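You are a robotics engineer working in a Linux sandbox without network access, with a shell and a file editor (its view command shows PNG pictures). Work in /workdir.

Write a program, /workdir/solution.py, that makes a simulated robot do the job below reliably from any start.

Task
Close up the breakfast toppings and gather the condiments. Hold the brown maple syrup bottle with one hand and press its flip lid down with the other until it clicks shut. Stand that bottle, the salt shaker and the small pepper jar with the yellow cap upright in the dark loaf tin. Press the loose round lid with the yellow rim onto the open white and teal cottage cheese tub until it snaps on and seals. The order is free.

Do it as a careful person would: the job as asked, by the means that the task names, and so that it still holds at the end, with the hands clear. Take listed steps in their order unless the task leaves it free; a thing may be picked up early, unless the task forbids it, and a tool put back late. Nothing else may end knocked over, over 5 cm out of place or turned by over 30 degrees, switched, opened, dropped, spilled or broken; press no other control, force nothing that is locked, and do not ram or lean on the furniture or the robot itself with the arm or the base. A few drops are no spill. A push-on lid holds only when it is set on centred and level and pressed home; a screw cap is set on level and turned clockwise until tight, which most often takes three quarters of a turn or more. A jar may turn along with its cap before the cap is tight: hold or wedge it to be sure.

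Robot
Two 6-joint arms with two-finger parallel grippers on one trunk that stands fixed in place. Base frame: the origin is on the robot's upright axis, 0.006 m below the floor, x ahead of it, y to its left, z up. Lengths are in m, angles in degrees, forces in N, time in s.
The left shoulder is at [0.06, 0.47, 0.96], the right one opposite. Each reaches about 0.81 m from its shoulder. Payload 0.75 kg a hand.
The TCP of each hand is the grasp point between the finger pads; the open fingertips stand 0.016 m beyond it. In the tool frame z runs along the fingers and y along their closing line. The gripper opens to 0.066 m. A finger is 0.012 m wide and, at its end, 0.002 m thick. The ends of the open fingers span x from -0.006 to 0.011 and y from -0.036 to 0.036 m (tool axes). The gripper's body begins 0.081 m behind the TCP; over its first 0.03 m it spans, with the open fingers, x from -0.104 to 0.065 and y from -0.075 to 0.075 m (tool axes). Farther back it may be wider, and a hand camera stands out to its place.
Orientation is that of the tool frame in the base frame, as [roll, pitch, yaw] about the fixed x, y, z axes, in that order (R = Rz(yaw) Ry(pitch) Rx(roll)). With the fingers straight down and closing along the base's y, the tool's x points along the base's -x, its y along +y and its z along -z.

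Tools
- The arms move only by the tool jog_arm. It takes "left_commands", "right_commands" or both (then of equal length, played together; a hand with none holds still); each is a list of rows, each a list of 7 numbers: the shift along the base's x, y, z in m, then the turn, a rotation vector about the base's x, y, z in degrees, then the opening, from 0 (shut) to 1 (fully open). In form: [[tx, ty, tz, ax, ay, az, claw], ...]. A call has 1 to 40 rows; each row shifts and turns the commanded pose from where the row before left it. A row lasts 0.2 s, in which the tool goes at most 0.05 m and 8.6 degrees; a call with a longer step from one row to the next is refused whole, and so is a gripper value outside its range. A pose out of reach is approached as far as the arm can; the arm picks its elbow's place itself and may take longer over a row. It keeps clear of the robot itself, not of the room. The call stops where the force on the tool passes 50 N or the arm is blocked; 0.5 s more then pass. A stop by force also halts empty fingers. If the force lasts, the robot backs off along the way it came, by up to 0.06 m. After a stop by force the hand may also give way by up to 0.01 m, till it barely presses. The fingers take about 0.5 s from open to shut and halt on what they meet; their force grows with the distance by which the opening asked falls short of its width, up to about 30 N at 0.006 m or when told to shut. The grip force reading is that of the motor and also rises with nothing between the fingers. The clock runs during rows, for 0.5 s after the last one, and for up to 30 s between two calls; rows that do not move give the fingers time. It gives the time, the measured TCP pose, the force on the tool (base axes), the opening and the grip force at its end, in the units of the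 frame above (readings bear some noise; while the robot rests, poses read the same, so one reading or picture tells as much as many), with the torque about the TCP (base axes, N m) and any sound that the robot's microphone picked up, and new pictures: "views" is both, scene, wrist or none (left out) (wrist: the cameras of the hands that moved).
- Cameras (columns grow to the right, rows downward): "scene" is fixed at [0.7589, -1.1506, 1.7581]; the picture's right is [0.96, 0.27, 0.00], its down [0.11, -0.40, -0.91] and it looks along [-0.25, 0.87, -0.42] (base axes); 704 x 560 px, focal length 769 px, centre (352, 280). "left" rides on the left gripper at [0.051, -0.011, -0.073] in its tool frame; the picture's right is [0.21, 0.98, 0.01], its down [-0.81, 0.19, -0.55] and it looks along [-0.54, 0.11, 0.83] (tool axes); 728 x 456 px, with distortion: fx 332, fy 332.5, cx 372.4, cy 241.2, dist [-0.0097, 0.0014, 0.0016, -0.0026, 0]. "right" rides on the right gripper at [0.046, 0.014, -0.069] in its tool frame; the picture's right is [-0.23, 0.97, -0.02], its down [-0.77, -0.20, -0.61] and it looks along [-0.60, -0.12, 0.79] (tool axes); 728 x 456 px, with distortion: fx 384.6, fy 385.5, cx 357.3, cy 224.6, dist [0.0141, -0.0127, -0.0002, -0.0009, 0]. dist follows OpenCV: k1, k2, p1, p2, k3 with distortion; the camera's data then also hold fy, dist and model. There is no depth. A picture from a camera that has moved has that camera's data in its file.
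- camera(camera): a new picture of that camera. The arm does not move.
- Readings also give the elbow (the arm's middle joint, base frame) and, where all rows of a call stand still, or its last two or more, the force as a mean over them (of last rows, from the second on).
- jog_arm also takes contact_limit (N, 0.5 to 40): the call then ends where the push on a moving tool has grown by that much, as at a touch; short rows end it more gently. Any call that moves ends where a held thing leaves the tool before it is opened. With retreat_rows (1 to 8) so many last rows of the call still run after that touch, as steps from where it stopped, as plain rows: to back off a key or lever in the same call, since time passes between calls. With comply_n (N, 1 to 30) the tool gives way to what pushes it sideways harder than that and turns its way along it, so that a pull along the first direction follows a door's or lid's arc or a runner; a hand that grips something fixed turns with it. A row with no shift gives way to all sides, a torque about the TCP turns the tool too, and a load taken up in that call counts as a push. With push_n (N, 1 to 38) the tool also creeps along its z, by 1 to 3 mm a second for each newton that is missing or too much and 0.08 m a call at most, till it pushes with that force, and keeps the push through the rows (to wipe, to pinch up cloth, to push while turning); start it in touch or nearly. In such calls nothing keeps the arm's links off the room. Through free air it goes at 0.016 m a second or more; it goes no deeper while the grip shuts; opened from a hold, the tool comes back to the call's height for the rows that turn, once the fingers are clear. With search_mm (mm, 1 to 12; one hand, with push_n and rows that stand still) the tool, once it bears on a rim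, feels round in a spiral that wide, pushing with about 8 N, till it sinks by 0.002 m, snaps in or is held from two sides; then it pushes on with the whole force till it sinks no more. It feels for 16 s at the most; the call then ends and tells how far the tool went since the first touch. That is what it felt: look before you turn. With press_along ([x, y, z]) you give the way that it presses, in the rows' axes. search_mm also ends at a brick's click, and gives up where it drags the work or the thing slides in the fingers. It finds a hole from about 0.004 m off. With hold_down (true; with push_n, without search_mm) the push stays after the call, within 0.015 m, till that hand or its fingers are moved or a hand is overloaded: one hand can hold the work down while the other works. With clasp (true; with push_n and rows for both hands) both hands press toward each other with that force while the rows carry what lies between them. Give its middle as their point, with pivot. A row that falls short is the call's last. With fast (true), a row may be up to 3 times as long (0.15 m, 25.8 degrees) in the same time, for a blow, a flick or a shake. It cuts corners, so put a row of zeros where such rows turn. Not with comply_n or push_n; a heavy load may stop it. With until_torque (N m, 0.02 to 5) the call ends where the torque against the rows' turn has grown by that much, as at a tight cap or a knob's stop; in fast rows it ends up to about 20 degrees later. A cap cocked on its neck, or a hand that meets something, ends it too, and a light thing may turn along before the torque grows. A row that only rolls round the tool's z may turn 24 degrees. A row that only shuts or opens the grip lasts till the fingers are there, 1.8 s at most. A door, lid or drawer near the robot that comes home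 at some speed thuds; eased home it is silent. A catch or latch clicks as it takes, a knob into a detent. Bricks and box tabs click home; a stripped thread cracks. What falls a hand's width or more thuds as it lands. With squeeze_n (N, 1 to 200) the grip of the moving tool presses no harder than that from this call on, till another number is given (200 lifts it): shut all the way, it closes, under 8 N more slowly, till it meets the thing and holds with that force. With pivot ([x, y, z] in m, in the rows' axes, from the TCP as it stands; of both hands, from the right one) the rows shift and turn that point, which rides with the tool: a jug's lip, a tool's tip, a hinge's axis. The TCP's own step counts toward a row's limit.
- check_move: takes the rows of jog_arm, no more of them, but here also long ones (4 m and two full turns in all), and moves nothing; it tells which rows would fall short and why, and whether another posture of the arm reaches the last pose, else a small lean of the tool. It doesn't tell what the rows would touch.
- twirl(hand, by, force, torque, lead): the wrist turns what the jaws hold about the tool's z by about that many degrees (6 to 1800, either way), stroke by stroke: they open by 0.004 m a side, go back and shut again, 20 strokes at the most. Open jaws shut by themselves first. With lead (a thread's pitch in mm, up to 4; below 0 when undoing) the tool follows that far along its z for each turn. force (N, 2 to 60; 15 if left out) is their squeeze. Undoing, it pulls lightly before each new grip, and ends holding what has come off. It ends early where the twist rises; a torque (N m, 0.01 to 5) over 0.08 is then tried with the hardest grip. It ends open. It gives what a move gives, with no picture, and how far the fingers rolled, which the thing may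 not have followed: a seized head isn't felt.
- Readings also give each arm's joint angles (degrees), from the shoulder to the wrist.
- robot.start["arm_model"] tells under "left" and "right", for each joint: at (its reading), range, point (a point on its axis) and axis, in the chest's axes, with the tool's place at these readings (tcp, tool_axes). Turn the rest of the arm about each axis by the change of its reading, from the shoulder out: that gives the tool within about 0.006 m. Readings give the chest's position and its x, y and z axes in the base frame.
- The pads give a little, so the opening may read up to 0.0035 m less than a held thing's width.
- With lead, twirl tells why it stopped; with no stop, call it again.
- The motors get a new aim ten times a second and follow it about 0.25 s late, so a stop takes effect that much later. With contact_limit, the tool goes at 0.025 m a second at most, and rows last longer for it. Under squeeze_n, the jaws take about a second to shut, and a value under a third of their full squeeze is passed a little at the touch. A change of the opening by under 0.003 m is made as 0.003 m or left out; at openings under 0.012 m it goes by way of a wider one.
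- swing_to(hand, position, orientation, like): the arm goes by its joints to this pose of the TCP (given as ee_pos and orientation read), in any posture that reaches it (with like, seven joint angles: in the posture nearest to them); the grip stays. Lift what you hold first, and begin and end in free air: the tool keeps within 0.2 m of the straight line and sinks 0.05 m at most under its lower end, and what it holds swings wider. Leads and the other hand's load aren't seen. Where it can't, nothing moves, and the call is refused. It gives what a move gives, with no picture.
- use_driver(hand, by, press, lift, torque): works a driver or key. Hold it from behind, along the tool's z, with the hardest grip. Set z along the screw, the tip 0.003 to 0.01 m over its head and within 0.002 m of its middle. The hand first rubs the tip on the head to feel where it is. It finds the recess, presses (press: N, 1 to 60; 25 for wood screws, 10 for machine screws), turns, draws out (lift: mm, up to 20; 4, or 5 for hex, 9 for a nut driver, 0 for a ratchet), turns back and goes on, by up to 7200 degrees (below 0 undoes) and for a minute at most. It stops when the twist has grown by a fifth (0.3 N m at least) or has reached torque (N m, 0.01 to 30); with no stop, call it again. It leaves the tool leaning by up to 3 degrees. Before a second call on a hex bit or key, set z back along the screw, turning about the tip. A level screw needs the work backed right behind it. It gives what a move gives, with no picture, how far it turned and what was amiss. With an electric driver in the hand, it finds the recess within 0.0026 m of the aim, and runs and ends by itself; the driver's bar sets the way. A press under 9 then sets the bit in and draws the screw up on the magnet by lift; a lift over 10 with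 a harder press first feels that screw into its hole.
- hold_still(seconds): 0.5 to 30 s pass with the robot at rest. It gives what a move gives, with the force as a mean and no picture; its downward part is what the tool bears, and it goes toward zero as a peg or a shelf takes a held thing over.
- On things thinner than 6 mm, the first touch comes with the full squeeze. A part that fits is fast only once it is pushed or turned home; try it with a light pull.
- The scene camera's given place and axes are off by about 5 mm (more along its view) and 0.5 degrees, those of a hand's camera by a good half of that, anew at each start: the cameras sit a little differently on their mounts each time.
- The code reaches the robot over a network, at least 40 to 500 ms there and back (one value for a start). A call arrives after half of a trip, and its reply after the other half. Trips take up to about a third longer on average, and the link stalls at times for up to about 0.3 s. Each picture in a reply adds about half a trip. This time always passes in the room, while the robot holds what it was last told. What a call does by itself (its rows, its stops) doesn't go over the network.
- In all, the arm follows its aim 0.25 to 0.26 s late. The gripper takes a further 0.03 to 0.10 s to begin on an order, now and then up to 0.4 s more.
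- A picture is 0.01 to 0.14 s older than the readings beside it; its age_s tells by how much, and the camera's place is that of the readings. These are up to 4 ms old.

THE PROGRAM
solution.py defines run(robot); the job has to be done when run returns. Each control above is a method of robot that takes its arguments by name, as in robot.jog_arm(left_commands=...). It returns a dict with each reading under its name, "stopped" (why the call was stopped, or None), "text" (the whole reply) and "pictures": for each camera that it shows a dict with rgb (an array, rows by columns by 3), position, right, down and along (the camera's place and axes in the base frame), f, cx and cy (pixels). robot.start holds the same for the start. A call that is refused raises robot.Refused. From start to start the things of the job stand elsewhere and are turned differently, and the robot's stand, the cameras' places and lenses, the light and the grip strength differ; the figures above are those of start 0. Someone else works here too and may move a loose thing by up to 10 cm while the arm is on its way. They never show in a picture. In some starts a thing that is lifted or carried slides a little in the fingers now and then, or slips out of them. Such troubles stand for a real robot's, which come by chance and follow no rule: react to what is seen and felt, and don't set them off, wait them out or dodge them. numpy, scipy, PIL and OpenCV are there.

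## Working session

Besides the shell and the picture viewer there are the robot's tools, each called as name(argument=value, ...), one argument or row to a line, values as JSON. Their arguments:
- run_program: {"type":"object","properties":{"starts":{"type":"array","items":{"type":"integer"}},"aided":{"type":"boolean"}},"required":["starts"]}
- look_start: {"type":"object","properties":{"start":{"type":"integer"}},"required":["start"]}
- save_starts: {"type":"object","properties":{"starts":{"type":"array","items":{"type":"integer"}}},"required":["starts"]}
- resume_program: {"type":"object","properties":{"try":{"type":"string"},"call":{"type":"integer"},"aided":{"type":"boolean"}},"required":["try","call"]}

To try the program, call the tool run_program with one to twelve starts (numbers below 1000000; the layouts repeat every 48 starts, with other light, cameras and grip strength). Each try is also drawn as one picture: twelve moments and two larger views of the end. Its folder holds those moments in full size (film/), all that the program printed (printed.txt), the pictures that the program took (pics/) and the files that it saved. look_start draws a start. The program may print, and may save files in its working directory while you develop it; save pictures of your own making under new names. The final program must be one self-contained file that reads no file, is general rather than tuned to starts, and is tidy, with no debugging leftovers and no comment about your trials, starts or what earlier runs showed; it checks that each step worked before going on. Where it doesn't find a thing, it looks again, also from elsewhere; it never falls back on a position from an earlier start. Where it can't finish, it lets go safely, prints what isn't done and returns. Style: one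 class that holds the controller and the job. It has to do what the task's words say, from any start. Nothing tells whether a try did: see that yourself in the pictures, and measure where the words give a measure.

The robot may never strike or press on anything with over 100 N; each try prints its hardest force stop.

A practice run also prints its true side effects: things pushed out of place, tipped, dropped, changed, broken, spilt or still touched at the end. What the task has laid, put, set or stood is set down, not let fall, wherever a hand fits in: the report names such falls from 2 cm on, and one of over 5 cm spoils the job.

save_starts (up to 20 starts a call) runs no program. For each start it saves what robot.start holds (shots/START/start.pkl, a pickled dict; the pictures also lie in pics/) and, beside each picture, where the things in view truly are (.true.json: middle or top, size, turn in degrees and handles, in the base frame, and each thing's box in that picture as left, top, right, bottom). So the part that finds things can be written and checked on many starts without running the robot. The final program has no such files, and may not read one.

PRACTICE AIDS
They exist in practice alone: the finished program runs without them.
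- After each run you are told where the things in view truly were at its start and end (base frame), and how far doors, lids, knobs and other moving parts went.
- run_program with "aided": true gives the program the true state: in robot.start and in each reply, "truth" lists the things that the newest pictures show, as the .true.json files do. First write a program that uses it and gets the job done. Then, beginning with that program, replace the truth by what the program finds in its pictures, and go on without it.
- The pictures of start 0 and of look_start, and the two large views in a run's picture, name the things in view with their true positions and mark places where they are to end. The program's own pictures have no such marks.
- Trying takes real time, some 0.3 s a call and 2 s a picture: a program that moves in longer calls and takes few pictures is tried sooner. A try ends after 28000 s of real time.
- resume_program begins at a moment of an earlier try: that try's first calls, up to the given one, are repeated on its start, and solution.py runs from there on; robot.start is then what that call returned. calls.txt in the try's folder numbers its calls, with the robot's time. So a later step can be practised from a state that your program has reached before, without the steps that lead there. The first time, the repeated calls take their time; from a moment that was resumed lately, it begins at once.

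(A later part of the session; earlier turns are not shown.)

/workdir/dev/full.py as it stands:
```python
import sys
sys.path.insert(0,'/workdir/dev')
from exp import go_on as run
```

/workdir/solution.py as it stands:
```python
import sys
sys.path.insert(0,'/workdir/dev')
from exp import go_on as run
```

```bash
cd /workdir/dev && rm stop_after_clasp; cat parts/20_calib.py parts/30_map.py; cat build.py final.sh; for m in black yapf autopep8 pyflakes pycodestyle; do python -c "import $m" 2>/dev/null && echo has $m; done; awk 'length>120' job.py | wc -l;  awk 'length>110' job.py | wc -l; awk 'length>100' job.py | wc -l
```

```text
    # ---------------------------------------------------------------- pictures and calibration

    @property
    def counter(self):
        return USUAL_COUNTER + self.errors[-1]

    def joint_errors(self, hand, q, errors=None):
        """By how much the true joint angles exceed those that are read."""
        e = (self.errors if errors is None else errors)[UNKNOWNS[hand]]
        upper, fore = np.sin(q[1] + ELBOW_SET), np.sin(q[1] + q[2])
        wrist = fore * np.cos(q[3]) * np.cos(q[4]) + np.cos(q[1] + q[2]) * np.sin(q[4])
        return e[:6] + [0, e[6] * (upper + 0.6 * fore), e[7] * fore, 0, e[8] * wrist, 0]

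    @staticmethod
    def true_shoulder(hand, errors):
        e = errors[UNKNOWNS[hand]]
        return SHOULDER[hand][0] + e[9:12], rotation([e[12], e[13], 0])

    def camera_pose(self, view, errors):
        """Where a picture was truly taken from, given the calibration `errors`."""
        e = errors[UNKNOWNS[view.camera]]
        position, axes = view.told
        if view.camera != "scene":
            q = view.joints[view.camera]
            read_at, read_axes = forward(SHOULDER[view.camera], q)
            true_at, true_axes = forward(self.true_shoulder(view.camera, errors),
                                         q + self.joint_errors(view.camera, q, errors))
            turn = true_axes @ read_axes.T
            position, axes = true_at + turn @ (position - read_at), turn @ axes
        return position + axes @ e[-6:-3], axes @ rotation(e[-3:])

    def make_view(self, camera, picture):
        axes = np.array([picture["right"], picture["down"], picture["along"]]).T
        view = SimpleNamespace(
            camera=camera, rgb=np.ascontiguousarray(picture["rgb"], np.uint8),
            told=(np.array(picture["position"], float), Rotation.from_matrix(axes).as_matrix()),
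            lens=np.array([[picture["f"], 0, picture["cx"] - 0.5],
                           [0, picture.get("fy", picture["f"]), picture["cy"] - 0.5], [0, 0, 1]]),
            distortion=np.array(picture.get("dist", np.zeros(5)), float),
            joints={hand: self.joints(hand) for hand in HANDS},
            widths={hand: self.reading[hand + "_width"] for hand in HANDS})
        view.position, view.axes = self.camera_pose(view, self.errors)
        view.free = self.free_range(view)
        return view

    def free_range(self, view):
        """How far a picture sees before an arm is in the way, for every fourth row and column."""
        rows, columns = np.mgrid[0:view.rgb.shape[0]:4, 0:view.rgb.shape[1]:4]
        sights = rays(view, np.stack([columns, rows], -1)).astype(np.float32)
        free = np.full(len(sights), 9, np.float32)
        for hand, q in view.joints.items():
            for ball in self.arm_balls(hand, q + self.joint_errors(hand, q), view.widths[hand]):
                distance = np.linalg.norm(ball[:3] - view.position)
                if distance > 1.2 * ball[3]:
                    width = np.arcsin(1.15 * ball[3] / distance) + 1.2 * DEG
                    behind = sights @ (ball[:3] - view.position) > distance * np.cos(width)
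                    free[behind & (free > distance)] = distance
        return cv2.morphologyEx(free.reshape(rows.shape), cv2.MORPH_OPEN, np.ones((5, 5)))

    def find_speckles(self, view):
        """Feature points of a picture, found after it is redrawn as the counter from above."""
        if view.camera == "scene":
            step, low, high = 0.002, (0.19, -0.9), (1.0, 0.9)
        else:
            reach = np.clip(1.4 * (view.position[2] - self.counter), 0.25, 0.5)
            step, low, high = 0.0012, view.position[:2] - reach, view.position[:2] + reach
            low[0], high[0] = max(low[0], PLATFORM_FRONT - 0.3 * abs(self.inward[1])), max(high[0], 0.3)
        grid = level_grid(low, high, step, self.counter)
        grey = sample(cv2.cvtColor(view.rgb, cv2.COLOR_RGB2GRAY), project(view, grid))
        mask = cv2.erode(np.uint8((cv2.medianBlur(grey, 9) > 55) & (grid @ self.inward > self.edge)), np.ones((11, 11)))
        sift = cv2.SIFT_create(2000, contrastThreshold=0.012, enable_precise_upscale=True)
        points = list({point.pt: point for point in sift.detect(grey, mask)}.values())
        for point in points:
            point.angle = 0
        points, view.looks = sift.compute(grey, points) if points else ((), None)
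        view.spots = np.array([point.pt[::-1] for point in points]).reshape(-1, 2) * step + low
        spots = np.c_[view.spots, np.full(len(points), self.counter)]
        view.sights = unit(spots - view.position) @ view.axes

    def tie(self, view, earlier, slack):
        """Record the speckles that a picture shares with earlier ones."""
        self.find_speckles(view)
        for old in earlier:
            if min(len(view.spots), len(old.spots)) < 15:
                continue
            unlike = ((view.looks**2).sum(1)[:, None] + (old.looks**2).sum(1)
                      - 2 * view.looks @ old.looks.T)
            a, b = view.spots.astype(np.float32), old.spots.astype(np.float32)
            unlike[(a**2).sum(1)[:, None] + (b**2).sum(1) - 2 * a @ b.T > slack**2] = 1e6
            rows, best = np.arange(len(a)), unlike.argmin(1)
            least = unlike[rows, best]
            mutual = least <= unlike.min(0)[best]
            unlike[rows, best] = 1e6
            rows = rows[mutual & (least < 0.6 * unlike.min(1)) & (least < 80000)]
            if len(rows) < 15:
                continue
            _, fits = cv2.findHomography(a[rows], b[best[rows]], cv2.RANSAC, 0.0015)
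            rows = rows[fits.ravel() > 0]
            if len(rows) >= 15 and a[rows].std(0).max() > 0.025:
                rows = rows[np.linspace(0, len(rows) - 1, min(len(rows), 50)).astype(int)]
                self.ties.append((view, old, view.sights[rows], old.sights[best[rows]]))

    def calibrate(self, tolerances=(2, 1, 1)):
        """Find the errors that make tied speckles fall on the same spot of the counter."""
        count = len(SPREAD)
        for tolerance in tolerances:
            normal, gradient = np.diag(SPREAD**-2.0), self.errors / SPREAD**2
            for view in self.views:
                view.slopes = self.camera_slopes(view)
            for a, b, sights_a, sights_b in self.ties:
                miss, effects, spread = 0, 0, 0.0002**2 * np.eye(2)
                for sign, view, sights in ((1, a, sights_a), (-1, b, sights_b)):
                    ray = sights @ view.axes.T
                    spot = on_level(view.position, ray, self.counter)
                    arm, run = spot - view.position, ray[:, :2] / ray[:, 2:]
                    shift = np.concatenate([np.tile(np.eye(2), (len(ray), 1, 1)), -run[..., None]], 2)
                    slope = np.concatenate([shift, np.cross(arm[:, None], shift)], 2) @ view.slopes
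                    slope[..., -1] = run
                    miss, effects = miss + sign * spot[:, :2], effects + sign * slope
                    blur = 0.7 * np.linalg.norm(arm, axis=1) / view.lens[0, 0]
                    spread = spread + blur[:, None, None]**2 * shift @ shift.transpose(0, 2, 1)
                whiten = np.linalg.inv(np.linalg.cholesky(spread))
                miss = whiten @ miss[..., None]
                trust = (1 + (miss**2).sum(1, keepdims=True) / tolerance**2)**-0.5
                effects = (trust * whiten @ effects).reshape(-1, count)
                normal += effects.T @ effects
                gradient += effects.T @ (trust * miss).ravel()
            self.errors = self.errors - np.linalg.solve(normal, gradient)
            for view in self.views:
                view.position, view.axes = self.camera_pose(view, self.errors)
        self.shoulder = {hand: self.true_shoulder(hand, self.errors) for hand in HANDS}

    def camera_slopes(self, view):
        """How the shift and turn of a camera depend on each unknown of the calibration."""
        slopes, step = np.zeros((6, len(SPREAD))), 1e-5
        for index in range(len(SPREAD))[UNKNOWNS[view.camera]]:
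            errors = self.errors.copy()
            errors[index] += step
            position, axes = self.camera_pose(view, errors)
            turn = axes @ view.axes.T
            slopes[:, index] = np.r_[position - view.position, turn[2, 1], turn[0, 2], turn[1, 0]] / step
        return slopes

    def calibrate_anew(self):
        """Calibrate roughly, then tie the pictures again as they look with that correction."""
        for slack, tolerances in ((0.2, (100, 50, 20, 10, 5, 2)), (0.02, (3, 2, 1, 1, 1))):
            self.ties = []
            for number, view in enumerate(self.views):
                self.tie(view, self.views[:number], slack)
            self.calibrate(tolerances)
        for view in self.views:
            view.free = self.free_range(view)

    def take_pictures(self, hands, scene=False):
        self.follow({hand: [] for hand in hands}, views="both" if scene else "wrist")
        return [self.make_view(*item) for item in self.reading["pictures"].items()]

    def survey(self, aside):
        """Picture the counter from above, with both arms sweeping round the bearing `aside`."""
        for number, pair in enumerate(zip(SURVEY, SURVEY[::-1])):
            paths = {}
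            for hand, (angle, radius, turn, lean, roll) in zip(HANDS, pair):
                side = SIDE[hand] * DEG
                position = SHOULDER[hand][0] + radius * heading(aside + angle * side)
                position[2] = SURVEY_HEIGHT
                axes = tool_axes(aside + (angle + turn) * side, lean * DEG, roll * side)
                paths[hand] = self.joint_path(hand, self.posture(hand), inverse(SHOULDER[hand], position, axes))
            self.follow(paths)
            self.views += self.take_pictures(HANDS, scene=number in (0, len(SURVEY) - 1))
        self.calibrate_anew()
        self.map_counter()

    def raise_hands(self):
        rise = {}
        for hand in HANDS:
            q, position = self.posture(hand), self.pose(hand)[0]
            self.opening[hand] = OPENING
            rise[hand] = (self.straight_path(hand, q, position + 0.05 * UP)
                          or self.joint_path(hand, q, q - [0, 8 * DEG, 0, 0, 0, 0]))
        self.follow(rise)
#CONSTANTS

# Survey poses of the left hand: bearing and distance from its shoulder, then turn, lean and roll.
SURVEY = ((-60, 0.3, 0, 30, -100), (-45, 0.3, -60, 30, -100), (-30, 0.2, 0, 30, -100),
          (-10, 0.4, 55, 42, -50), (-15, 0.3, 0, 15, 50), (-50, 0.52, 0, 42, 155), (0, 0.2, 0, 30, 100),
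          (45, 0.3, 0, 45, 150), (60, 0.4, 0, 30, 100), (45, 0.2, 0, 15, 50))
SURVEY_HEIGHT = 1.25
#CONSTANTS

# The map of the counter: its corners and the size of a cell. Things that are no part of the job
# are taken to be at most as high as CLUTTER_HEIGHT.
MAP_LOW, MAP_HIGH, CELL, CLUTTER_HEIGHT = np.array([-0.05, -1.15]), np.array([0.9, 1.15]), 0.0025, 0.09
#FUNCTIONS

def blur(image, width):
    return cv2.GaussianBlur(image, (0, 0), width)


def on_map(layer, points):
    """A layer of the counter's map at any number of points."""
    cells = np.rint((points[..., :2] - MAP_LOW) / CELL).astype(int)
    return layer[cells[..., 0].clip(0, layer.shape[0] - 1), cells[..., 1].clip(0, layer.shape[1] - 1)]

#INIT
        self.grey = {}
        self.clutter = None
        self.inward, self.edge = heading(0.0), PLATFORM_FRONT
#BODY

    # ---------------------------------------------------------------- the counter

    def find_bare(self, views, grid):
        """For each view, the cells of the map in which it sees the bare counter.

        Those have the counter's colour, and speckles that lie alike in a view from elsewhere.
        """
        layers, window = [], (9, 9)
        for view in views:
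            pixels, sight = project(view, grid), unit(grid - view.position).astype(np.float32)
            seen = (sample(view.free, pixels / 4) > 8) & (sight[..., 2] < -0.3)
            colour = sample(blur(view.rgb.astype(np.float32), 0.6), pixels)
            light = np.log(colour.mean(2) + 20)
            slope = np.array(np.gradient(blur(light, 0.7) - blur(light, 2.5)))
            slope *= seen / np.sqrt((slope**2).sum(0) + 0.003**2)
            layers.append(SimpleNamespace(seen=seen, slope=slope, run=sight[..., :2] / sight[..., 2:],
                                          colour=cv2.medianBlur(colour, 5), likeness=0 * light))
        for a, b in combinations(layers, 2):
            if (a.seen & b.seen).sum() > 500:
                xx, yy = (cv2.blur(both, window) for both in a.slope * b.slope)
                xy = cv2.blur(a.slope[0] * b.slope[1] + a.slope[1] * b.slope[0], window)
                likeness = (xx + yy - cv2.magnitude(xx - yy, xy)) * (cv2.magnitude(*cv2.split(a.run - b.run)) > 0.2)
                a.likeness, b.likeness = np.maximum(a.likeness, likeness), np.maximum(b.likeness, likeness)
        for camera in UNKNOWNS:
            colours = np.vstack([layer.colour[layer.likeness > 0.6]
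                                 for view, layer in zip(views, layers) if view.camera == camera])
            self.grey[camera] = np.median(colours, 0) if len(colours) > 500 else np.full(3, 140, np.float32)
        bare = []
        for view, layer in zip(views, layers):
            tint = layer.colour / self.grey[view.camera]
            fits = ((blur(layer.likeness, 1.5) > 0.38) & (np.ptp(tint, axis=2) < 0.2)
                    & (np.abs(tint.mean(2) - 0.95) < 0.45))
            bare.append(cv2.morphologyEx(fits.astype(np.uint8), cv2.MORPH_OPEN, np.ones((7, 7))))
        return bare

    def map_counter(self):
        """Find how high things may stand in each cell of the map, and the counter's front edge."""
        grid = level_grid(MAP_LOW, MAP_HIGH, CELL, self.counter)
        bare = self.find_bare(self.views, grid)
        heights = np.full(grid[::2, ::2].shape[:2], CLUTTER_HEIGHT, np.float32)
        for height in np.arange(CLUTTER_HEIGHT - 0.015, -0.001, -0.015):
            points = grid[::2, ::2] + height * UP
            heights[sum(on_map(own, on_level(view.position, points - view.position, self.counter))
                        for view, own in zip(self.views, bare)) > 1] = max(height, 0)
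        self.clutter = cv2.resize(cv2.medianBlur(heights, 3), grid.shape[1::-1], interpolation=cv2.INTER_NEAREST)
        self.find_edge(grid)

    def find_edge(self, grid):
        """Find the front edge roughly as the border of the bare cells, then as a step to the dark."""
        labels, _ = ndimage.label(ndimage.binary_opening(self.clutter < 0.001, np.ones((9, 9))))
        spots = grid[labels == np.bincount(labels[labels > 0]).argmax()][::7]
        angles = np.arange(-60, 61) * DEG
        depths = spots @ heading(angles).T
        edges = np.percentile(depths, 0.5, axis=0)
        best = (depths < edges + 0.03).sum(0).argmax()
        angle, edge = angles[best], edges[best]
        anchor = spots[depths[:, best] < edge + 0.01].mean(0)
        for reach in (1, 0.2):
            turns, shifts = (part.ravel() * reach for part in np.mgrid[-1:1:21j, -1:1:21j])
            inward = heading(angle + 2.5 * DEG * turns)[:, None]
            centres = anchor + 0.025 * shifts[:, None, None] * inward
            points = centres + np.cross(UP, inward) * np.linspace(-0.7, 0.7, 140)[:, None]
            step = np.zeros(len(points))
            for view in self.views:
                if (view.position - anchor) @ heading(angle) > 0:
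                    light = np.minimum(view.rgb[..., 1] / self.grey[view.camera][1], 0.9).astype(np.float32)
                    inner, outer = (sample(light, project(view, points + side * (0.001 + 0.002 * reach) * inward))
                                    for side in (1, -1))
                    step += ((inner - outer) * (inner * outer > 0)).sum(1)
            anchor, angle = centres[step.argmax(), 0], bearing(inward[step.argmax(), 0])
        self.inward = heading(angle)
        self.edge = anchor @ self.inward
import glob,re
P=sorted(glob.glob('/workdir/dev/parts/*.py'))
head=open(P[0]).read(); sec={'CONSTANTS':'','FUNCTIONS':'','INIT':'','BODY':''}
for p in P[1:]:
    cur='BODY'
    for l in open(p):
        m=re.match(r'#(CONSTANTS|FUNCTIONS|INIT|BODY)\s*$',l)
        if m: cur=m.group(1)
        else: sec[cur]+=l
for k in ['CONSTANTS','FUNCTIONS','INIT']: head=head.replace('#'+k+'\n',sec[k])
src=head+sec['BODY']
src=re.sub(r'(?<!@cache)\n+(?=def |class |@cache)','\n\n\n',src)
open('/workdir/dev/job.py','w').write(src)
cd /workdir/dev && python build.py && (cat job.py; printf '\n\ndef run(robot):\n    Job(robot).do()\n') > ../solution.py
24
77
195
```

```bash
cd /workdir/dev && awk 'length>120 {print FILENAME": "FNR": "$0}' parts/*.py; wc -l parts/*.py; cat final.sh devsol.sh build.py
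```

```text
parts/10_motion.py: 78:             q = inverse(self.shoulder[hand], here + part * (position - here), rotation(part * turn) @ here_axes, start[4])
parts/40_things.py: 137:             ends = project(view, thing.position + np.array([edges, edges + 0.001 * directions]) * thing.size @ thing.axes.T)
parts/40_things.py: 272:             guess = SimpleNamespace(name=name, position=self.counter * UP + (self.edge + 0.01) * self.inward, axes=np.eye(3),
parts/40_things.py: 273:                                     size=np.full(3, self.counter / FULL_SCALE), flap=2.0 * (name == "bottle"), upturned=False)
parts/50_plan.py: 112:         balls = np.array([self.arm_balls(hand, q, width)[:-4] for q, width in zip(path, np.broadcast_to(opening, len(path)))])
parts/50_plan.py: 310:                                - SIZES[name][2] / 2 * np.sin(angle * DEG) * heading(np.pi / 2), axes=rotation([-angle * DEG, 0, 0]))
parts/60_carry.py: 48:                 near = max(near, 2 * self.crowding(hand, grip.path[1:2], grip.width, touch=[thing.name], scale=0.004)[0])
parts/60_carry.py: 114:             floor = 3 + min(places.values(), default=np.inf) + min((pick.cost for pick in picks.values()), default=np.inf)
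parts/60_carry.py: 215:             stages = [moved(thing, part * np.array([x, y, 0]), rot_z(part**1.5 * swing * DEG) @ rotation(part * righting(thing.axes[:, 2])), pivot)
parts/60_carry.py: 220:                 ways.append((max(map(self.standing_cost, stages[5:])) + abs(swing) / 120 + 300 * height * np.hypot(x, y), stages))
parts/60_carry.py: 224:                 grip = SimpleNamespace(hand=hand, height=height, width=width * thing.size[0], thing=thing, side=side, lean=lean * DEG, roll=roll * DEG)
parts/60_carry.py: 226:                 poses = [grip_pose(thing, grip, back), *(grip_pose(stage, grip) for stage in stages), grip_pose(stages[-1], grip, back), grip_pose(stages[-1], grip, rise=self.lift_height(stages[-1]))]
parts/80_lid.py: 58:     return lower_tip_step(edge + BITE * axes[:, 2], axes, min((height + BITE * np.sin(slant)) / np.cos(slant) + slack, OPENING))
parts/80_lid.py: 99:         return strain(path).max() + self.crowding(hand, path, [step[2] for step in steps], touch=touch, scale=scale).max()
parts/80_lid.py: 116:         for (cost, point, side), hand, lean, turn, roll in product(spots, HANDS, range(0, 61, 10), (-30, 0, 30), (-90, 0, 90)):
parts/80_lid.py: 271:         paths = {hand: self.straight_path(hand, self.posture(hand), goal + rot_z(yaw) @ (place + give * (hand == pusher)),
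parts/80_lid.py: 283:             for stage in np.linspace(here, there, 1 + round(np.linalg.norm((there - here) * [1, 1, 1, 0.15]) / step))[1:]:
parts/80_lid.py: 352:         self.load[hand] = changed(lid, axes=rotation([-upper * 80 * DEG, 0, 0]), position=np.array([0, -0.012 * upper, radius - 0.006]))
parts/80_lid.py: 364:         self.things["lid"] = changed(lid, position=tub_top(self.things["tub"]) - 0.004 * UP, axes=np.eye(3), upturned=False)
parts/80_lid.py: 372:         lid = self.refine(lid, [view for view in views if view.camera in HANDS], [0.003] * 3, (0.08, 0.08, 0), np.geomspace(0.004, 0.0007, 16))
parts/80_lid.py: 388:                 spots.append((2 * swing**2, lid.position + radius * side - (radius * side @ lid.axes[:, 2] + 0.002) * UP, side))
parts/80_lid.py: 389:             hand = self.touch_lid(spots, np.clip((lid.position - tub.position) @ heading(low_side), 0.003, 0.008) + 0.002)
parts/90_job.py: 31:                 self.things = {name: self.fit_resting(changed(thing, position=np.r_[thing.position[:2], self.counter]), self.views)
parts/90_job.py: 56:                                               position=np.r_[middle(thing)[:2], self.support(thing.name, middle(thing))])
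   186 parts/00_head.py
   109 parts/10_motion.py
    40 parts/15_body.py
   188 parts/20_calib.py
    94 parts/30_map.py
   278 parts/40_things.py
   314 parts/50_plan.py
   274 parts/60_carry.py
    97 parts/70_flap.py
   398 parts/80_lid.py
   108 parts/90_job.py
  2086 total
cd /workdir/dev && python build.py && (cat job.py; printf '\n\ndef run(robot):\n    Job(robot).do()\n') > ../solution.py
cd /workdir/dev && python build.py && cp full.py ../solution.py
import glob,re
P=sorted(glob.glob('/workdir/dev/parts/*.py'))
head=open(P[0]).read(); sec={'CONSTANTS':'','FUNCTIONS':'','INIT':'','BODY':''}
for p in P[1:]:
    cur='BODY'
    for l in open(p):
        m=re.match(r'#(CONSTANTS|FUNCTIONS|INIT|BODY)\s*$',l)
        if m: cur=m.group(1)
        else: sec[cur]+=l
for k in ['CONSTANTS','FUNCTIONS','INIT']: head=head.replace('#'+k+'\n',sec[k])
src=head+sec['BODY']
src=re.sub(r'(?<!@cache)\n+(?=def |class |@cache)','\n\n\n',src)
open('/workdir/dev/job.py','w').write(src)
```

```bash
cd /workdir/dev && cat parts/00_head.py parts/10_motion.py parts/15_body.py parts/20_calib.py
```

```text
"""Shut the syrup bottle and the cheese tub, and gather the condiments in the loaf tin.

The hand cameras first survey the counter. Its speckled top ties all pictures together, which
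gives the counter's height and the errors of the joints and cameras. Things are found by fitting
their outlines to the pictures, and every move is planned against what has been found.
"""
from contextlib import contextmanager
from functools import cache, partial
from itertools import combinations, permutations, product
from types import SimpleNamespace

import cv2
import numpy as np
from scipy import ndimage
from scipy.spatial.distance import cdist
from scipy.spatial.transform import Rotation

HANDS = ("left", "right")
OTHER = {"left": "right", "right": "left"}
SIDE = {"left": 1.0, "right": -1.0}
UP = np.array([0.0, 0.0, 1.0])
DEG = np.pi / 180

# The arms. Joints run from the waist to the wrist's roll.
SHOULDER = {hand: (np.array([0.06, 0.47 * SIDE[hand], 0.96]), np.eye(3)) for hand in HANDS}
UPPER_ARM, FOREARM, HAND, ELBOW_SET = 0.30585, 0.3, 0.1997, 11.23 * DEG
JOINT_LOW = np.array([-150, -95, 22, -168, -99, -168]) * DEG
JOINT_HIGH = np.array([150, 65, 165, 168, 121, 168]) * DEG
JOINT_PLAY = np.array([0, 0.85, 0.36, 0, 0, 0]) * DEG
JOINT_SAG = np.array([0, -0.9, -0.3, 0, 0, 0]) * DEG
STRETCHED = 44 * DEG
OPENING, FINGERTIP = 0.066, 0.016

# Unknowns of the calibration with their expected sizes. Each arm has six joint offsets, the sag
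# of three joints, the shift and tilt of its foot, and the shift and turn of its camera. The scene
# camera's shift and turn and the counter's height follow.
ARM_SPREAD = np.r_[np.array([1, 0.7, 1, 3, 3, 3, 0.3, 0.3, 0.2]) * DEG, [0.003] * 3, [0.3 * DEG] * 2,
                   [0.0025] * 3, [0.2 * DEG] * 3]
SPREAD = np.r_[ARM_SPREAD, ARM_SPREAD, [0.007] * 3, [0.5 * DEG] * 3, 0.1]
UNKNOWNS = {"left": slice(0, 20), "right": slice(20, 40), "scene": slice(40, 46)}
USUAL_COUNTER = 0.86
#CONSTANTS

def require(condition, trouble):
    if not condition:
        raise RuntimeError(trouble)


def first(option):
    return option[0]


def unit(vector):
    vector = np.asarray(vector, float)
    return vector / np.linalg.norm(vector, axis=-1, keepdims=True)


def wrap(angle):
    return (angle + np.pi) % (2 * np.pi) - np.pi


def heading(angle):
    """Level unit vector(s) at an angle from the base's x axis."""
    return np.stack([np.cos(angle), np.sin(angle), np.zeros_like(angle)], -1)


def bearing(vector):
    return np.arctan2(vector[..., 1], vector[..., 0])


def rot_y(angle):
    c, s = np.cos(angle), np.sin(angle)
    return np.array([[c, 0, s], [0, 1.0, 0], [-s, 0, c]])


def rot_z(angle):
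    c, s = np.cos(angle), np.sin(angle)
    return np.array([[c, -s, 0], [s, c, 0], [0, 0, 1.0]])


def rotation(vector):
    return cv2.Rodrigues(np.asarray(vector, float))[0]


def turn_between(start, end):
    return Rotation.from_matrix(end @ start.T).as_rotvec()


def righting(axis):
    """The shortest turn that sets an axis upright."""
    return np.cross(axis, UP) / np.sinc(np.arccos(min(axis[2], 1.0)) / np.pi)


def tool_axes(yaw, lean, roll=0.0):
    """Fingers down, leant forward towards the heading `yaw`, then rolled about themselves."""
    return rot_z(yaw) @ rot_y(np.pi - lean) @ rot_z(roll)


def elbow(shoulder, q):
    return shoulder[0] + UPPER_ARM * shoulder[1] @ rot_z(q[0]) @ rot_y(q[1] + ELBOW_SET)[:, 2]


def forward(shoulder, q):
    """Position and axes of the tool at the joint angles q."""
    forearm = shoulder[1] @ rot_z(q[0]) @ rot_y(q[1] + q[2])
    axes = forearm @ rot_z(q[3]) @ rot_y(q[4]) @ rot_z(q[5])
    return elbow(shoulder, q) + FOREARM * forearm[:, 2] + HAND * axes[:, 2], axes


def jacobian(shoulder, q):
    """The shift and turn of the tool for a turn of each joint."""
    position, axes = forward(shoulder, q)
    moved = (forward(shoulder, q + step) for step in 1e-5 * np.eye(6))
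    return np.array([np.r_[there - position, turn_between(axes, turned)] for there, turned in moved]).T / 1e-5


def inverse(shoulder, position, axes, bend=1):
    """Joint angles for a tool pose with the wrist bent to the side `bend`, or None."""
    wrist = (position - HAND * axes[:, 2] - shoulder[0]) @ shoulder[1]
    cosine = (wrist @ wrist - UPPER_ARM**2 - FOREARM**2) / (2 * UPPER_ARM * FOREARM)
    if abs(cosine) > 1:
        return None
    fold = np.arccos(cosine)
    lift = np.arctan2(np.hypot(*wrist[:2]), wrist[2]) - np.arctan2(
        FOREARM * np.sin(fold), UPPER_ARM + FOREARM * cosine)
    m = (shoulder[1] @ rot_z(bearing(wrist)) @ rot_y(lift + fold)).T @ axes
    s = np.sign(bend)
    q = np.array([bearing(wrist), lift - ELBOW_SET, fold + ELBOW_SET,
                  np.arctan2(s * m[1, 2], s * m[0, 2]), s * np.arccos(min(m[2, 2], 1.0)),
                  np.arctan2(s * m[2, 1], -s * m[2, 0])])
    return q if (q > JOINT_LOW).all() and (q < JOINT_HIGH).all() else None


def project(view, points):
    """Pixels (column, row) of points of the base frame; far outside for what is out of sight."""
    local = (points - view.position) @ view.axes
    depth = np.maximum(local[..., 2], 1e-4)
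    x, y = np.clip(local[..., 0] / depth, -1.7, 1.7), np.clip(local[..., 1] / depth, -1.2, 1.2)
    k1, k2, p1, p2, k3 = view.distortion
    r = x * x + y * y
    radial = 1 + r * (k1 + r * (k2 + r * k3))
    return np.stack([x * radial + 2 * p1 * x * y + p2 * (r + 2 * x * x),
                     y * radial + p1 * (r + 2 * y * y) + 2 * p2 * x * y],
                    -1) * view.lens.diagonal()[:2] + view.lens[:2, 2]


def rays(view, pixels):
    """Unit directions in the base frame along which pixels look."""
    pixels = np.asarray(pixels, float).reshape(-1, 1, 2)
    flat = cv2.undistortPoints(pixels, view.lens, view.distortion).reshape(-1, 2)
    return unit(np.c_[flat, np.ones(len(flat))]) @ view.axes.T


def on_level(origin, directions, height):
    """Where rays meet a level plane."""
    return origin + directions * (height - origin[..., 2:]) / directions[..., 2:]


def level_grid(low, high, step, height):
    x, y = np.meshgrid(np.arange(low[0], high[0], step), np.arange(low[1], high[1], step),
                       indexing="ij")
    return np.stack([x, y, np.full_like(x, height)], -1)


def sample(image, pixels):
    """The image at a two-dimensional array of pixels; zero outside."""
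    return cv2.remap(image, pixels.astype(np.float32), None, cv2.INTER_LINEAR)

#FUNCTIONS

class Job:
    """The controller of both arms and the job that they do."""

    def __init__(self, robot):
        self.robot = robot
        self.reading = robot.start
        self.heard = ""
        self.aim = {hand: self.joints(hand) for hand in HANDS}
        self.play = {hand: np.zeros(6) for hand in HANDS}
        self.crept = set()
        self.opening = {hand: min(robot.start[hand + "_width"], OPENING) for hand in HANDS}
        self.errors = np.zeros(len(SPREAD))
        self.shoulder = dict(SHOULDER)
        self.views = []
        self.ties = []
#INIT

    # ---------------------------------------------------------------- moving the arms

    def joints(self, hand):
        """The joint angles as read, counted the same way for both arms."""
        q = np.delete(self.reading[hand + "_joint angles"], 2) * DEG
        q[[0, 3, 5]] *= -SIDE[hand]
        return q

    def posture(self, hand):
        """The true joint angles."""
        q = self.joints(hand)
        return q + self.joint_errors(hand, q)

    def pose(self, hand):
        return forward(self.shoulder[hand], self.posture(hand))

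    def rows_for(self, hand, path, sag):
        """Rows that lead through true postures, allowing for the joints' sag and sticking."""
        last = self.posture(hand)
        sag = self.aim[hand] - self.joints(hand) - self.play[hand] if sag is None else sag
        rows = []
        for q in path:
            moving = np.abs(q - last) > 0.08 * DEG
            self.play[hand] = np.where(moving, np.sign(q - last) * JOINT_PLAY, self.play[hand])
            last = np.where(moving, q, last)
            aim = q - self.joint_errors(hand, q) + sag + self.play[hand]
            here, here_axes = forward(SHOULDER[hand], self.aim[hand])
            there, there_axes = forward(SHOULDER[hand], aim)
            step = np.r_[there - here, turn_between(here_axes, there_axes) / DEG]
            parts = 1 + int(max(np.linalg.norm(step[:3]) / 0.049, np.linalg.norm(step[3:]) / 8.4))
            rows += [[*map(float, step / parts), float(self.opening[hand] / OPENING)]] * parts
            self.aim[hand] = aim
        return rows

    def follow(self, paths, rest=0, sag=None, **options):
        """Play paths of postures, one for each hand that moves. True if they ran to their end."""
        rows = {hand: self.rows_for(hand, path, sag) for hand, path in paths.items()}
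        count = max(max(map(len, rows.values())) + rest, 1)
        for hand, own in rows.items():
            own += [[0.0] * 6 + [float(self.opening[hand] / OPENING)]] * (count - len(own))
        for done in range(0, count, 40):
            commands = {hand + "_commands": own[done:done + 40] for hand, own in rows.items()}
            self.reading = self.robot.jog_arm(**commands, **options)
            self.heard += self.reading["text"].partition("heard:")[2].partition("\n")[0]
            if self.reading["stopped"] or "out of reach" in self.reading["text"]:
                for hand in paths:
                    self.aim[hand], self.play[hand] = self.joints(hand), np.zeros(6)
                return False
        return True

    def recover_aim(self, hand):
        """Estimate the arm's aim anew, if it has crept during a push."""
        if hand in self.crept:
            self.crept.remove(hand)
            self.aim[hand] = self.joints(hand) + JOINT_SAG + self.play[hand]

    def relax(self, hand):
        """Take back whatever push the arm exerts."""
        self.recover_aim(hand)
        self.play[hand] = np.zeros(6)
        self.follow({hand: [self.posture(hand)]}, sag=JOINT_SAG)

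    def joint_path(self, hand, start, end, step=0.04):
        """Postures evenly spaced in the joints, at most `step` of tool travel apart."""
        poses = [forward(self.shoulder[hand], q) for q in np.linspace(start, end, 9)]
        travel = max(max(np.linalg.norm(b[0] - a[0]), 0.32 * np.linalg.norm(turn_between(a[1], b[1])))
                     for a, b in zip(poses, poses[1:]))
        return list(np.linspace(start, end, 2 + int(8 * travel / step))[1:])

    def straight_path(self, hand, start, position, axes=None, step=0.02):
        """Postures along a straight line of the tool, or None where the arm cannot follow it."""
        here, here_axes = forward(self.shoulder[hand], start)
        turn = np.zeros(3) if axes is None else turn_between(here_axes, axes)
        count = 1 + int(max(np.linalg.norm(position - here), 0.2 * np.linalg.norm(turn)) / step)
        path = [start]
        for part in np.arange(1, count + 1) / count:
            q = inverse(self.shoulder[hand], here + part * (position - here), rotation(part * turn) @ here_axes, start[4])
            if q is None or np.abs(q - path[-1]).max() > 30 * DEG:
                return None
            path.append(q)
        return path[1:]

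    def nudge(self, hand, position, axes, tolerance):
        """A step to a pose close by, sparing the big joints, which stick the most. Empty if the tool is there."""
        q, (here, here_axes), weights = self.posture(hand), self.pose(hand), np.repeat([1, 0.04], 3)
        miss = weights * np.r_[position - here, turn_between(here_axes, axes)]
        if np.linalg.norm(miss) < tolerance:
            return []
        slopes = weights[:, None] * jacobian(self.shoulder[hand], q)
        for used in ([0, 3, 4, 5], [0, 2, 3, 4, 5], [0, 1, 2, 3, 4, 5]):
            change = np.linalg.lstsq(slopes[:, used], miss, rcond=0.02)[0]
            if np.linalg.norm(miss - slopes[:, used] @ change) < 0.7 * tolerance:
                break
        q[used] += change
        return [q]

    def settle(self, hand, goal, tolerance):
        position, axes = forward(self.shoulder[hand], goal)
        for _ in range(3):
            require(np.linalg.norm(position - self.pose(hand)[0]) < 0.01 + 5 * tolerance, "the hand is held back")
            path = self.nudge(hand, position, axes, tolerance)
            if path:
                self.move(hand, path, rest=2)

    def set_fingers(self, hand, opening, rest=3, **options):
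        self.opening[hand] = float(np.clip(opening, 0, OPENING))
        self.follow({hand: []}, rest, **options)
        return self.reading[hand + "_width"]
#CONSTANTS

# The hand as balls (x, y, z, radius) in the tool frame. A finger is given by cross-sections: z, its
# span in x and its span in y from the pad outwards.
FINGER = np.array([
    (x, (inner + outer) / 2, z, (outer - inner) / 2 + 0.0008)
    for z, low, high, inner, outer in (
        (0.014, -0.004, 0.008, 0.0, 0.003), (0.008, -0.007, 0.010, 0.001, 0.006),
        (0.0, -0.011, 0.012, 0.002, 0.009), (-0.012, -0.017, 0.015, 0.003, 0.014),
        (-0.027, -0.025, 0.019, 0.004, 0.021), (-0.045, -0.034, 0.023, 0.004, 0.027),
        (-0.064, -0.030, 0.018, 0.003, 0.024))
    for x in np.linspace(low + (outer - inner) / 2, high - (outer - inner) / 2, 3)])
PALM = np.array(
    [(x, y, -0.086, 0.017) for x in (-0.021, 0.008) for y in np.linspace(-0.064, 0.064, 6)]
    + [(x, y, z, 0.018) for x, z in ((-0.092, -0.111), (-0.066, -0.121)) for y in (-0.012, 0.012)]
    + [(-0.006, 0.0, z, 0.037) for z in (-0.122, -0.16, -0.2)])
HAND_BALLS = 2 * len(FINGER) + 1 + len(PALM)
#INIT
        self.mount = {}
        for hand in HANDS:
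            position, axes = forward(SHOULDER[hand], self.joints(hand))
            self.mount[hand] = (robot.start["pictures"][hand]["position"] - position) @ axes
#BODY

    def hand_balls(self, hand, opening):
        """Both fingers, the camera and the palm, in the tool frame."""
        finger = FINGER + [0, opening / 2, 0, 0]
        camera = [*(self.mount[hand] + [0.005, 0, -0.008]), 0.015]
        return np.vstack([finger, finger * [1, -1, 1, 1], camera, PALM])

    def arm_balls(self, hand, q, opening):
        """The hand, the forearm, the upper arm and the arm's foot, in the base frame."""
        shoulder = self.shoulder[hand]
        position, axes = forward(shoulder, q)
        balls, bend = self.hand_balls(hand, opening), elbow(shoulder, q)
        balls[:, :3] = position + balls[:, :3] @ axes.T
        parts = np.arange(1, 7)[:, None] / 6
        forearm = balls[-1] + parts * ([*bend, 0.045] - balls[-1])
        upper = forearm[-1] + parts * ([*shoulder[0], 0.06] - forearm[-1])
        return np.vstack([balls, forearm, upper, [*(shoulder[0] - 0.09 * UP), 0.085]])

    # ---------------------------------------------------------------- pictures and calibration

    @property
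    def counter(self):
        return USUAL_COUNTER + self.errors[-1]

    def joint_errors(self, hand, q, errors=None):
        """By how much the true joint angles exceed those that are read."""
        e = (self.errors if errors is None else errors)[UNKNOWNS[hand]]
        upper, fore = np.sin(q[1] + ELBOW_SET), np.sin(q[1] + q[2])
        wrist = fore * np.cos(q[3]) * np.cos(q[4]) + np.cos(q[1] + q[2]) * np.sin(q[4])
        return e[:6] + [0, e[6] * (upper + 0.6 * fore), e[7] * fore, 0, e[8] * wrist, 0]

    @staticmethod
    def true_shoulder(hand, errors):
        e = errors[UNKNOWNS[hand]]
        return SHOULDER[hand][0] + e[9:12], rotation([e[12], e[13], 0])

    def camera_pose(self, view, errors):
        """Where a picture was truly taken from, given the calibration `errors`."""
        e = errors[UNKNOWNS[view.camera]]
        position, axes = view.told
        if view.camera != "scene":
            q = view.joints[view.camera]
            read_at, read_axes = forward(SHOULDER[view.camera], q)
            true_at, true_axes = forward(self.true_shoulder(view.camera, errors),
                                         q + self.joint_errors(view.camera, q, errors))
            turn = true_axes @ read_axes.T
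            position, axes = true_at + turn @ (position - read_at), turn @ axes
        return position + axes @ e[-6:-3], axes @ rotation(e[-3:])

    def make_view(self, camera, picture):
        axes = np.array([picture["right"], picture["down"], picture["along"]]).T
        view = SimpleNamespace(
            camera=camera, rgb=np.ascontiguousarray(picture["rgb"], np.uint8),
            told=(np.array(picture["position"], float), Rotation.from_matrix(axes).as_matrix()),
            lens=np.array([[picture["f"], 0, picture["cx"] - 0.5],
                           [0, picture.get("fy", picture["f"]), picture["cy"] - 0.5], [0, 0, 1]]),
            distortion=np.array(picture.get("dist", np.zeros(5)), float),
            joints={hand: self.joints(hand) for hand in HANDS},
            widths={hand: self.reading[hand + "_width"] for hand in HANDS})
        view.position, view.axes = self.camera_pose(view, self.errors)
        view.free = self.free_range(view)
        return view

    def free_range(self, view):
        """How far a picture sees before an arm is in the way, for every fourth row and column."""
        rows, columns = np.mgrid[0:view.rgb.shape[0]:4, 0:view.rgb.shape[1]:4]
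        sights = rays(view, np.stack([columns, rows], -1)).astype(np.float32)
        free = np.full(len(sights), 9, np.float32)
        for hand, q in view.joints.items():
            for ball in self.arm_balls(hand, q + self.joint_errors(hand, q), view.widths[hand]):
                distance = np.linalg.norm(ball[:3] - view.position)
                if distance > 1.2 * ball[3]:
                    width = np.arcsin(1.15 * ball[3] / distance) + 1.2 * DEG
                    behind = sights @ (ball[:3] - view.position) > distance * np.cos(width)
                    free[behind & (free > distance)] = distance
        return cv2.morphologyEx(free.reshape(rows.shape), cv2.MORPH_OPEN, np.ones((5, 5)))

    def find_speckles(self, view):
        """Feature points of a picture, found after it is redrawn as the counter from above."""
        if view.camera == "scene":
            step, low, high = 0.002, (0.19, -0.9), (1.0, 0.9)
        else:
            reach = np.clip(1.4 * (view.position[2] - self.counter), 0.25, 0.5)
            step, low, high = 0.0012, view.position[:2] - reach, view.position[:2] + reach
            low[0], high[0] = max(low[0], PLATFORM_FRONT - 0.3 * abs(self.inward[1])), max(high[0], 0.3)
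        grid = level_grid(low, high, step, self.counter)
        grey = sample(cv2.cvtColor(view.rgb, cv2.COLOR_RGB2GRAY), project(view, grid))
        mask = cv2.erode(np.uint8((cv2.medianBlur(grey, 9) > 55) & (grid @ self.inward > self.edge)), np.ones((11, 11)))
        sift = cv2.SIFT_create(2000, contrastThreshold=0.012, enable_precise_upscale=True)
        points = list({point.pt: point for point in sift.detect(grey, mask)}.values())
        for point in points:
            point.angle = 0
        points, view.looks = sift.compute(grey, points) if points else ((), None)
        view.spots = np.array([point.pt[::-1] for point in points]).reshape(-1, 2) * step + low
        spots = np.c_[view.spots, np.full(len(points), self.counter)]
        view.sights = unit(spots - view.position) @ view.axes

    def tie(self, view, earlier, slack):
        """Record the speckles that a picture shares with earlier ones."""
        self.find_speckles(view)
        for old in earlier:
            if min(len(view.spots), len(old.spots)) < 15:
                continue
            unlike = ((view.looks**2).sum(1)[:, None] + (old.looks**2).sum(1)
                      - 2 * view.looks @ old.looks.T)
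            a, b = view.spots.astype(np.float32), old.spots.astype(np.float32)
            unlike[(a**2).sum(1)[:, None] + (b**2).sum(1) - 2 * a @ b.T > slack**2] = 1e6
            rows, best = np.arange(len(a)), unlike.argmin(1)
            least = unlike[rows, best]
            mutual = least <= unlike.min(0)[best]
            unlike[rows, best] = 1e6
            rows = rows[mutual & (least < 0.6 * unlike.min(1)) & (least < 80000)]
            if len(rows) < 15:
                continue
            _, fits = cv2.findHomography(a[rows], b[best[rows]], cv2.RANSAC, 0.0015)
            rows = rows[fits.ravel() > 0]
            if len(rows) >= 15 and a[rows].std(0).max() > 0.025:
                rows = rows[np.linspace(0, len(rows) - 1, min(len(rows), 50)).astype(int)]
                self.ties.append((view, old, view.sights[rows], old.sights[best[rows]]))

    def calibrate(self, tolerances=(2, 1, 1)):
        """Find the errors that make tied speckles fall on the same spot of the counter."""
        count = len(SPREAD)
        for tolerance in tolerances:
            normal, gradient = np.diag(SPREAD**-2.0), self.errors / SPREAD**2
            for view in self.views:
                view.slopes = self.camera_slopes(view)
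            for a, b, sights_a, sights_b in self.ties:
                miss, effects, spread = 0, 0, 0.0002**2 * np.eye(2)
                for sign, view, sights in ((1, a, sights_a), (-1, b, sights_b)):
                    ray = sights @ view.axes.T
                    spot = on_level(view.position, ray, self.counter)
                    arm, run = spot - view.position, ray[:, :2] / ray[:, 2:]
                    shift = np.concatenate([np.tile(np.eye(2), (len(ray), 1, 1)), -run[..., None]], 2)
                    slope = np.concatenate([shift, np.cross(arm[:, None], shift)], 2) @ view.slopes
                    slope[..., -1] = run
                    miss, effects = miss + sign * spot[:, :2], effects + sign * slope
                    blur = 0.7 * np.linalg.norm(arm, axis=1) / view.lens[0, 0]
                    spread = spread + blur[:, None, None]**2 * shift @ shift.transpose(0, 2, 1)
                whiten = np.linalg.inv(np.linalg.cholesky(spread))
                miss = whiten @ miss[..., None]
                trust = (1 + (miss**2).sum(1, keepdims=True) / tolerance**2)**-0.5
                effects = (trust * whiten @ effects).reshape(-1, count)
                normal += effects.T @ effects
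                gradient += effects.T @ (trust * miss).ravel()
            self.errors = self.errors - np.linalg.solve(normal, gradient)
            for view in self.views:
                view.position, view.axes = self.camera_pose(view, self.errors)
        self.shoulder = {hand: self.true_shoulder(hand, self.errors) for hand in HANDS}

    def camera_slopes(self, view):
        """How the shift and turn of a camera depend on each unknown of the calibration."""
        slopes, step = np.zeros((6, len(SPREAD))), 1e-5
        for index in range(len(SPREAD))[UNKNOWNS[view.camera]]:
            errors = self.errors.copy()
            errors[index] += step
            position, axes = self.camera_pose(view, errors)
            turn = axes @ view.axes.T
            slopes[:, index] = np.r_[position - view.position, turn[2, 1], turn[0, 2], turn[1, 0]] / step
        return slopes

    def calibrate_anew(self):
        """Calibrate roughly, then tie the pictures again as they look with that correction."""
        for slack, tolerances in ((0.2, (100, 50, 20, 10, 5, 2)), (0.02, (3, 2, 1, 1, 1))):
            self.ties = []
            for number, view in enumerate(self.views):
                self.tie(view, self.views[:number], slack)
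            self.calibrate(tolerances)
        for view in self.views:
            view.free = self.free_range(view)

    def take_pictures(self, hands, scene=False):
        self.follow({hand: [] for hand in hands}, views="both" if scene else "wrist")
        return [self.make_view(*item) for item in self.reading["pictures"].items()]

    def survey(self, aside):
        """Picture the counter from above, with both arms sweeping round the bearing `aside`."""
        for number, pair in enumerate(zip(SURVEY, SURVEY[::-1])):
            paths = {}
            for hand, (angle, radius, turn, lean, roll) in zip(HANDS, pair):
                side = SIDE[hand] * DEG
                position = SHOULDER[hand][0] + radius * heading(aside + angle * side)
                position[2] = SURVEY_HEIGHT
                axes = tool_axes(aside + (angle + turn) * side, lean * DEG, roll * side)
                paths[hand] = self.joint_path(hand, self.posture(hand), inverse(SHOULDER[hand], position, axes))
            self.follow(paths)
            self.views += self.take_pictures(HANDS, scene=number in (0, len(SURVEY) - 1))
        self.calibrate_anew()
        self.map_counter()

    def raise_hands(self):
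        rise = {}
        for hand in HANDS:
            q, position = self.posture(hand), self.pose(hand)[0]
            self.opening[hand] = OPENING
            rise[hand] = (self.straight_path(hand, q, position + 0.05 * UP)
                          or self.joint_path(hand, q, q - [0, 8 * DEG, 0, 0, 0, 0]))
        self.follow(rise)
#CONSTANTS

# Survey poses of the left hand: bearing and distance from its shoulder, then turn, lean and roll.
SURVEY = ((-60, 0.3, 0, 30, -100), (-45, 0.3, -60, 30, -100), (-30, 0.2, 0, 30, -100),
          (-10, 0.4, 55, 42, -50), (-15, 0.3, 0, 15, 50), (-50, 0.52, 0, 42, 155), (0, 0.2, 0, 30, 100),
          (45, 0.3, 0, 45, 150), (60, 0.4, 0, 30, 100), (45, 0.2, 0, 15, 50))
SURVEY_HEIGHT = 1.25
```

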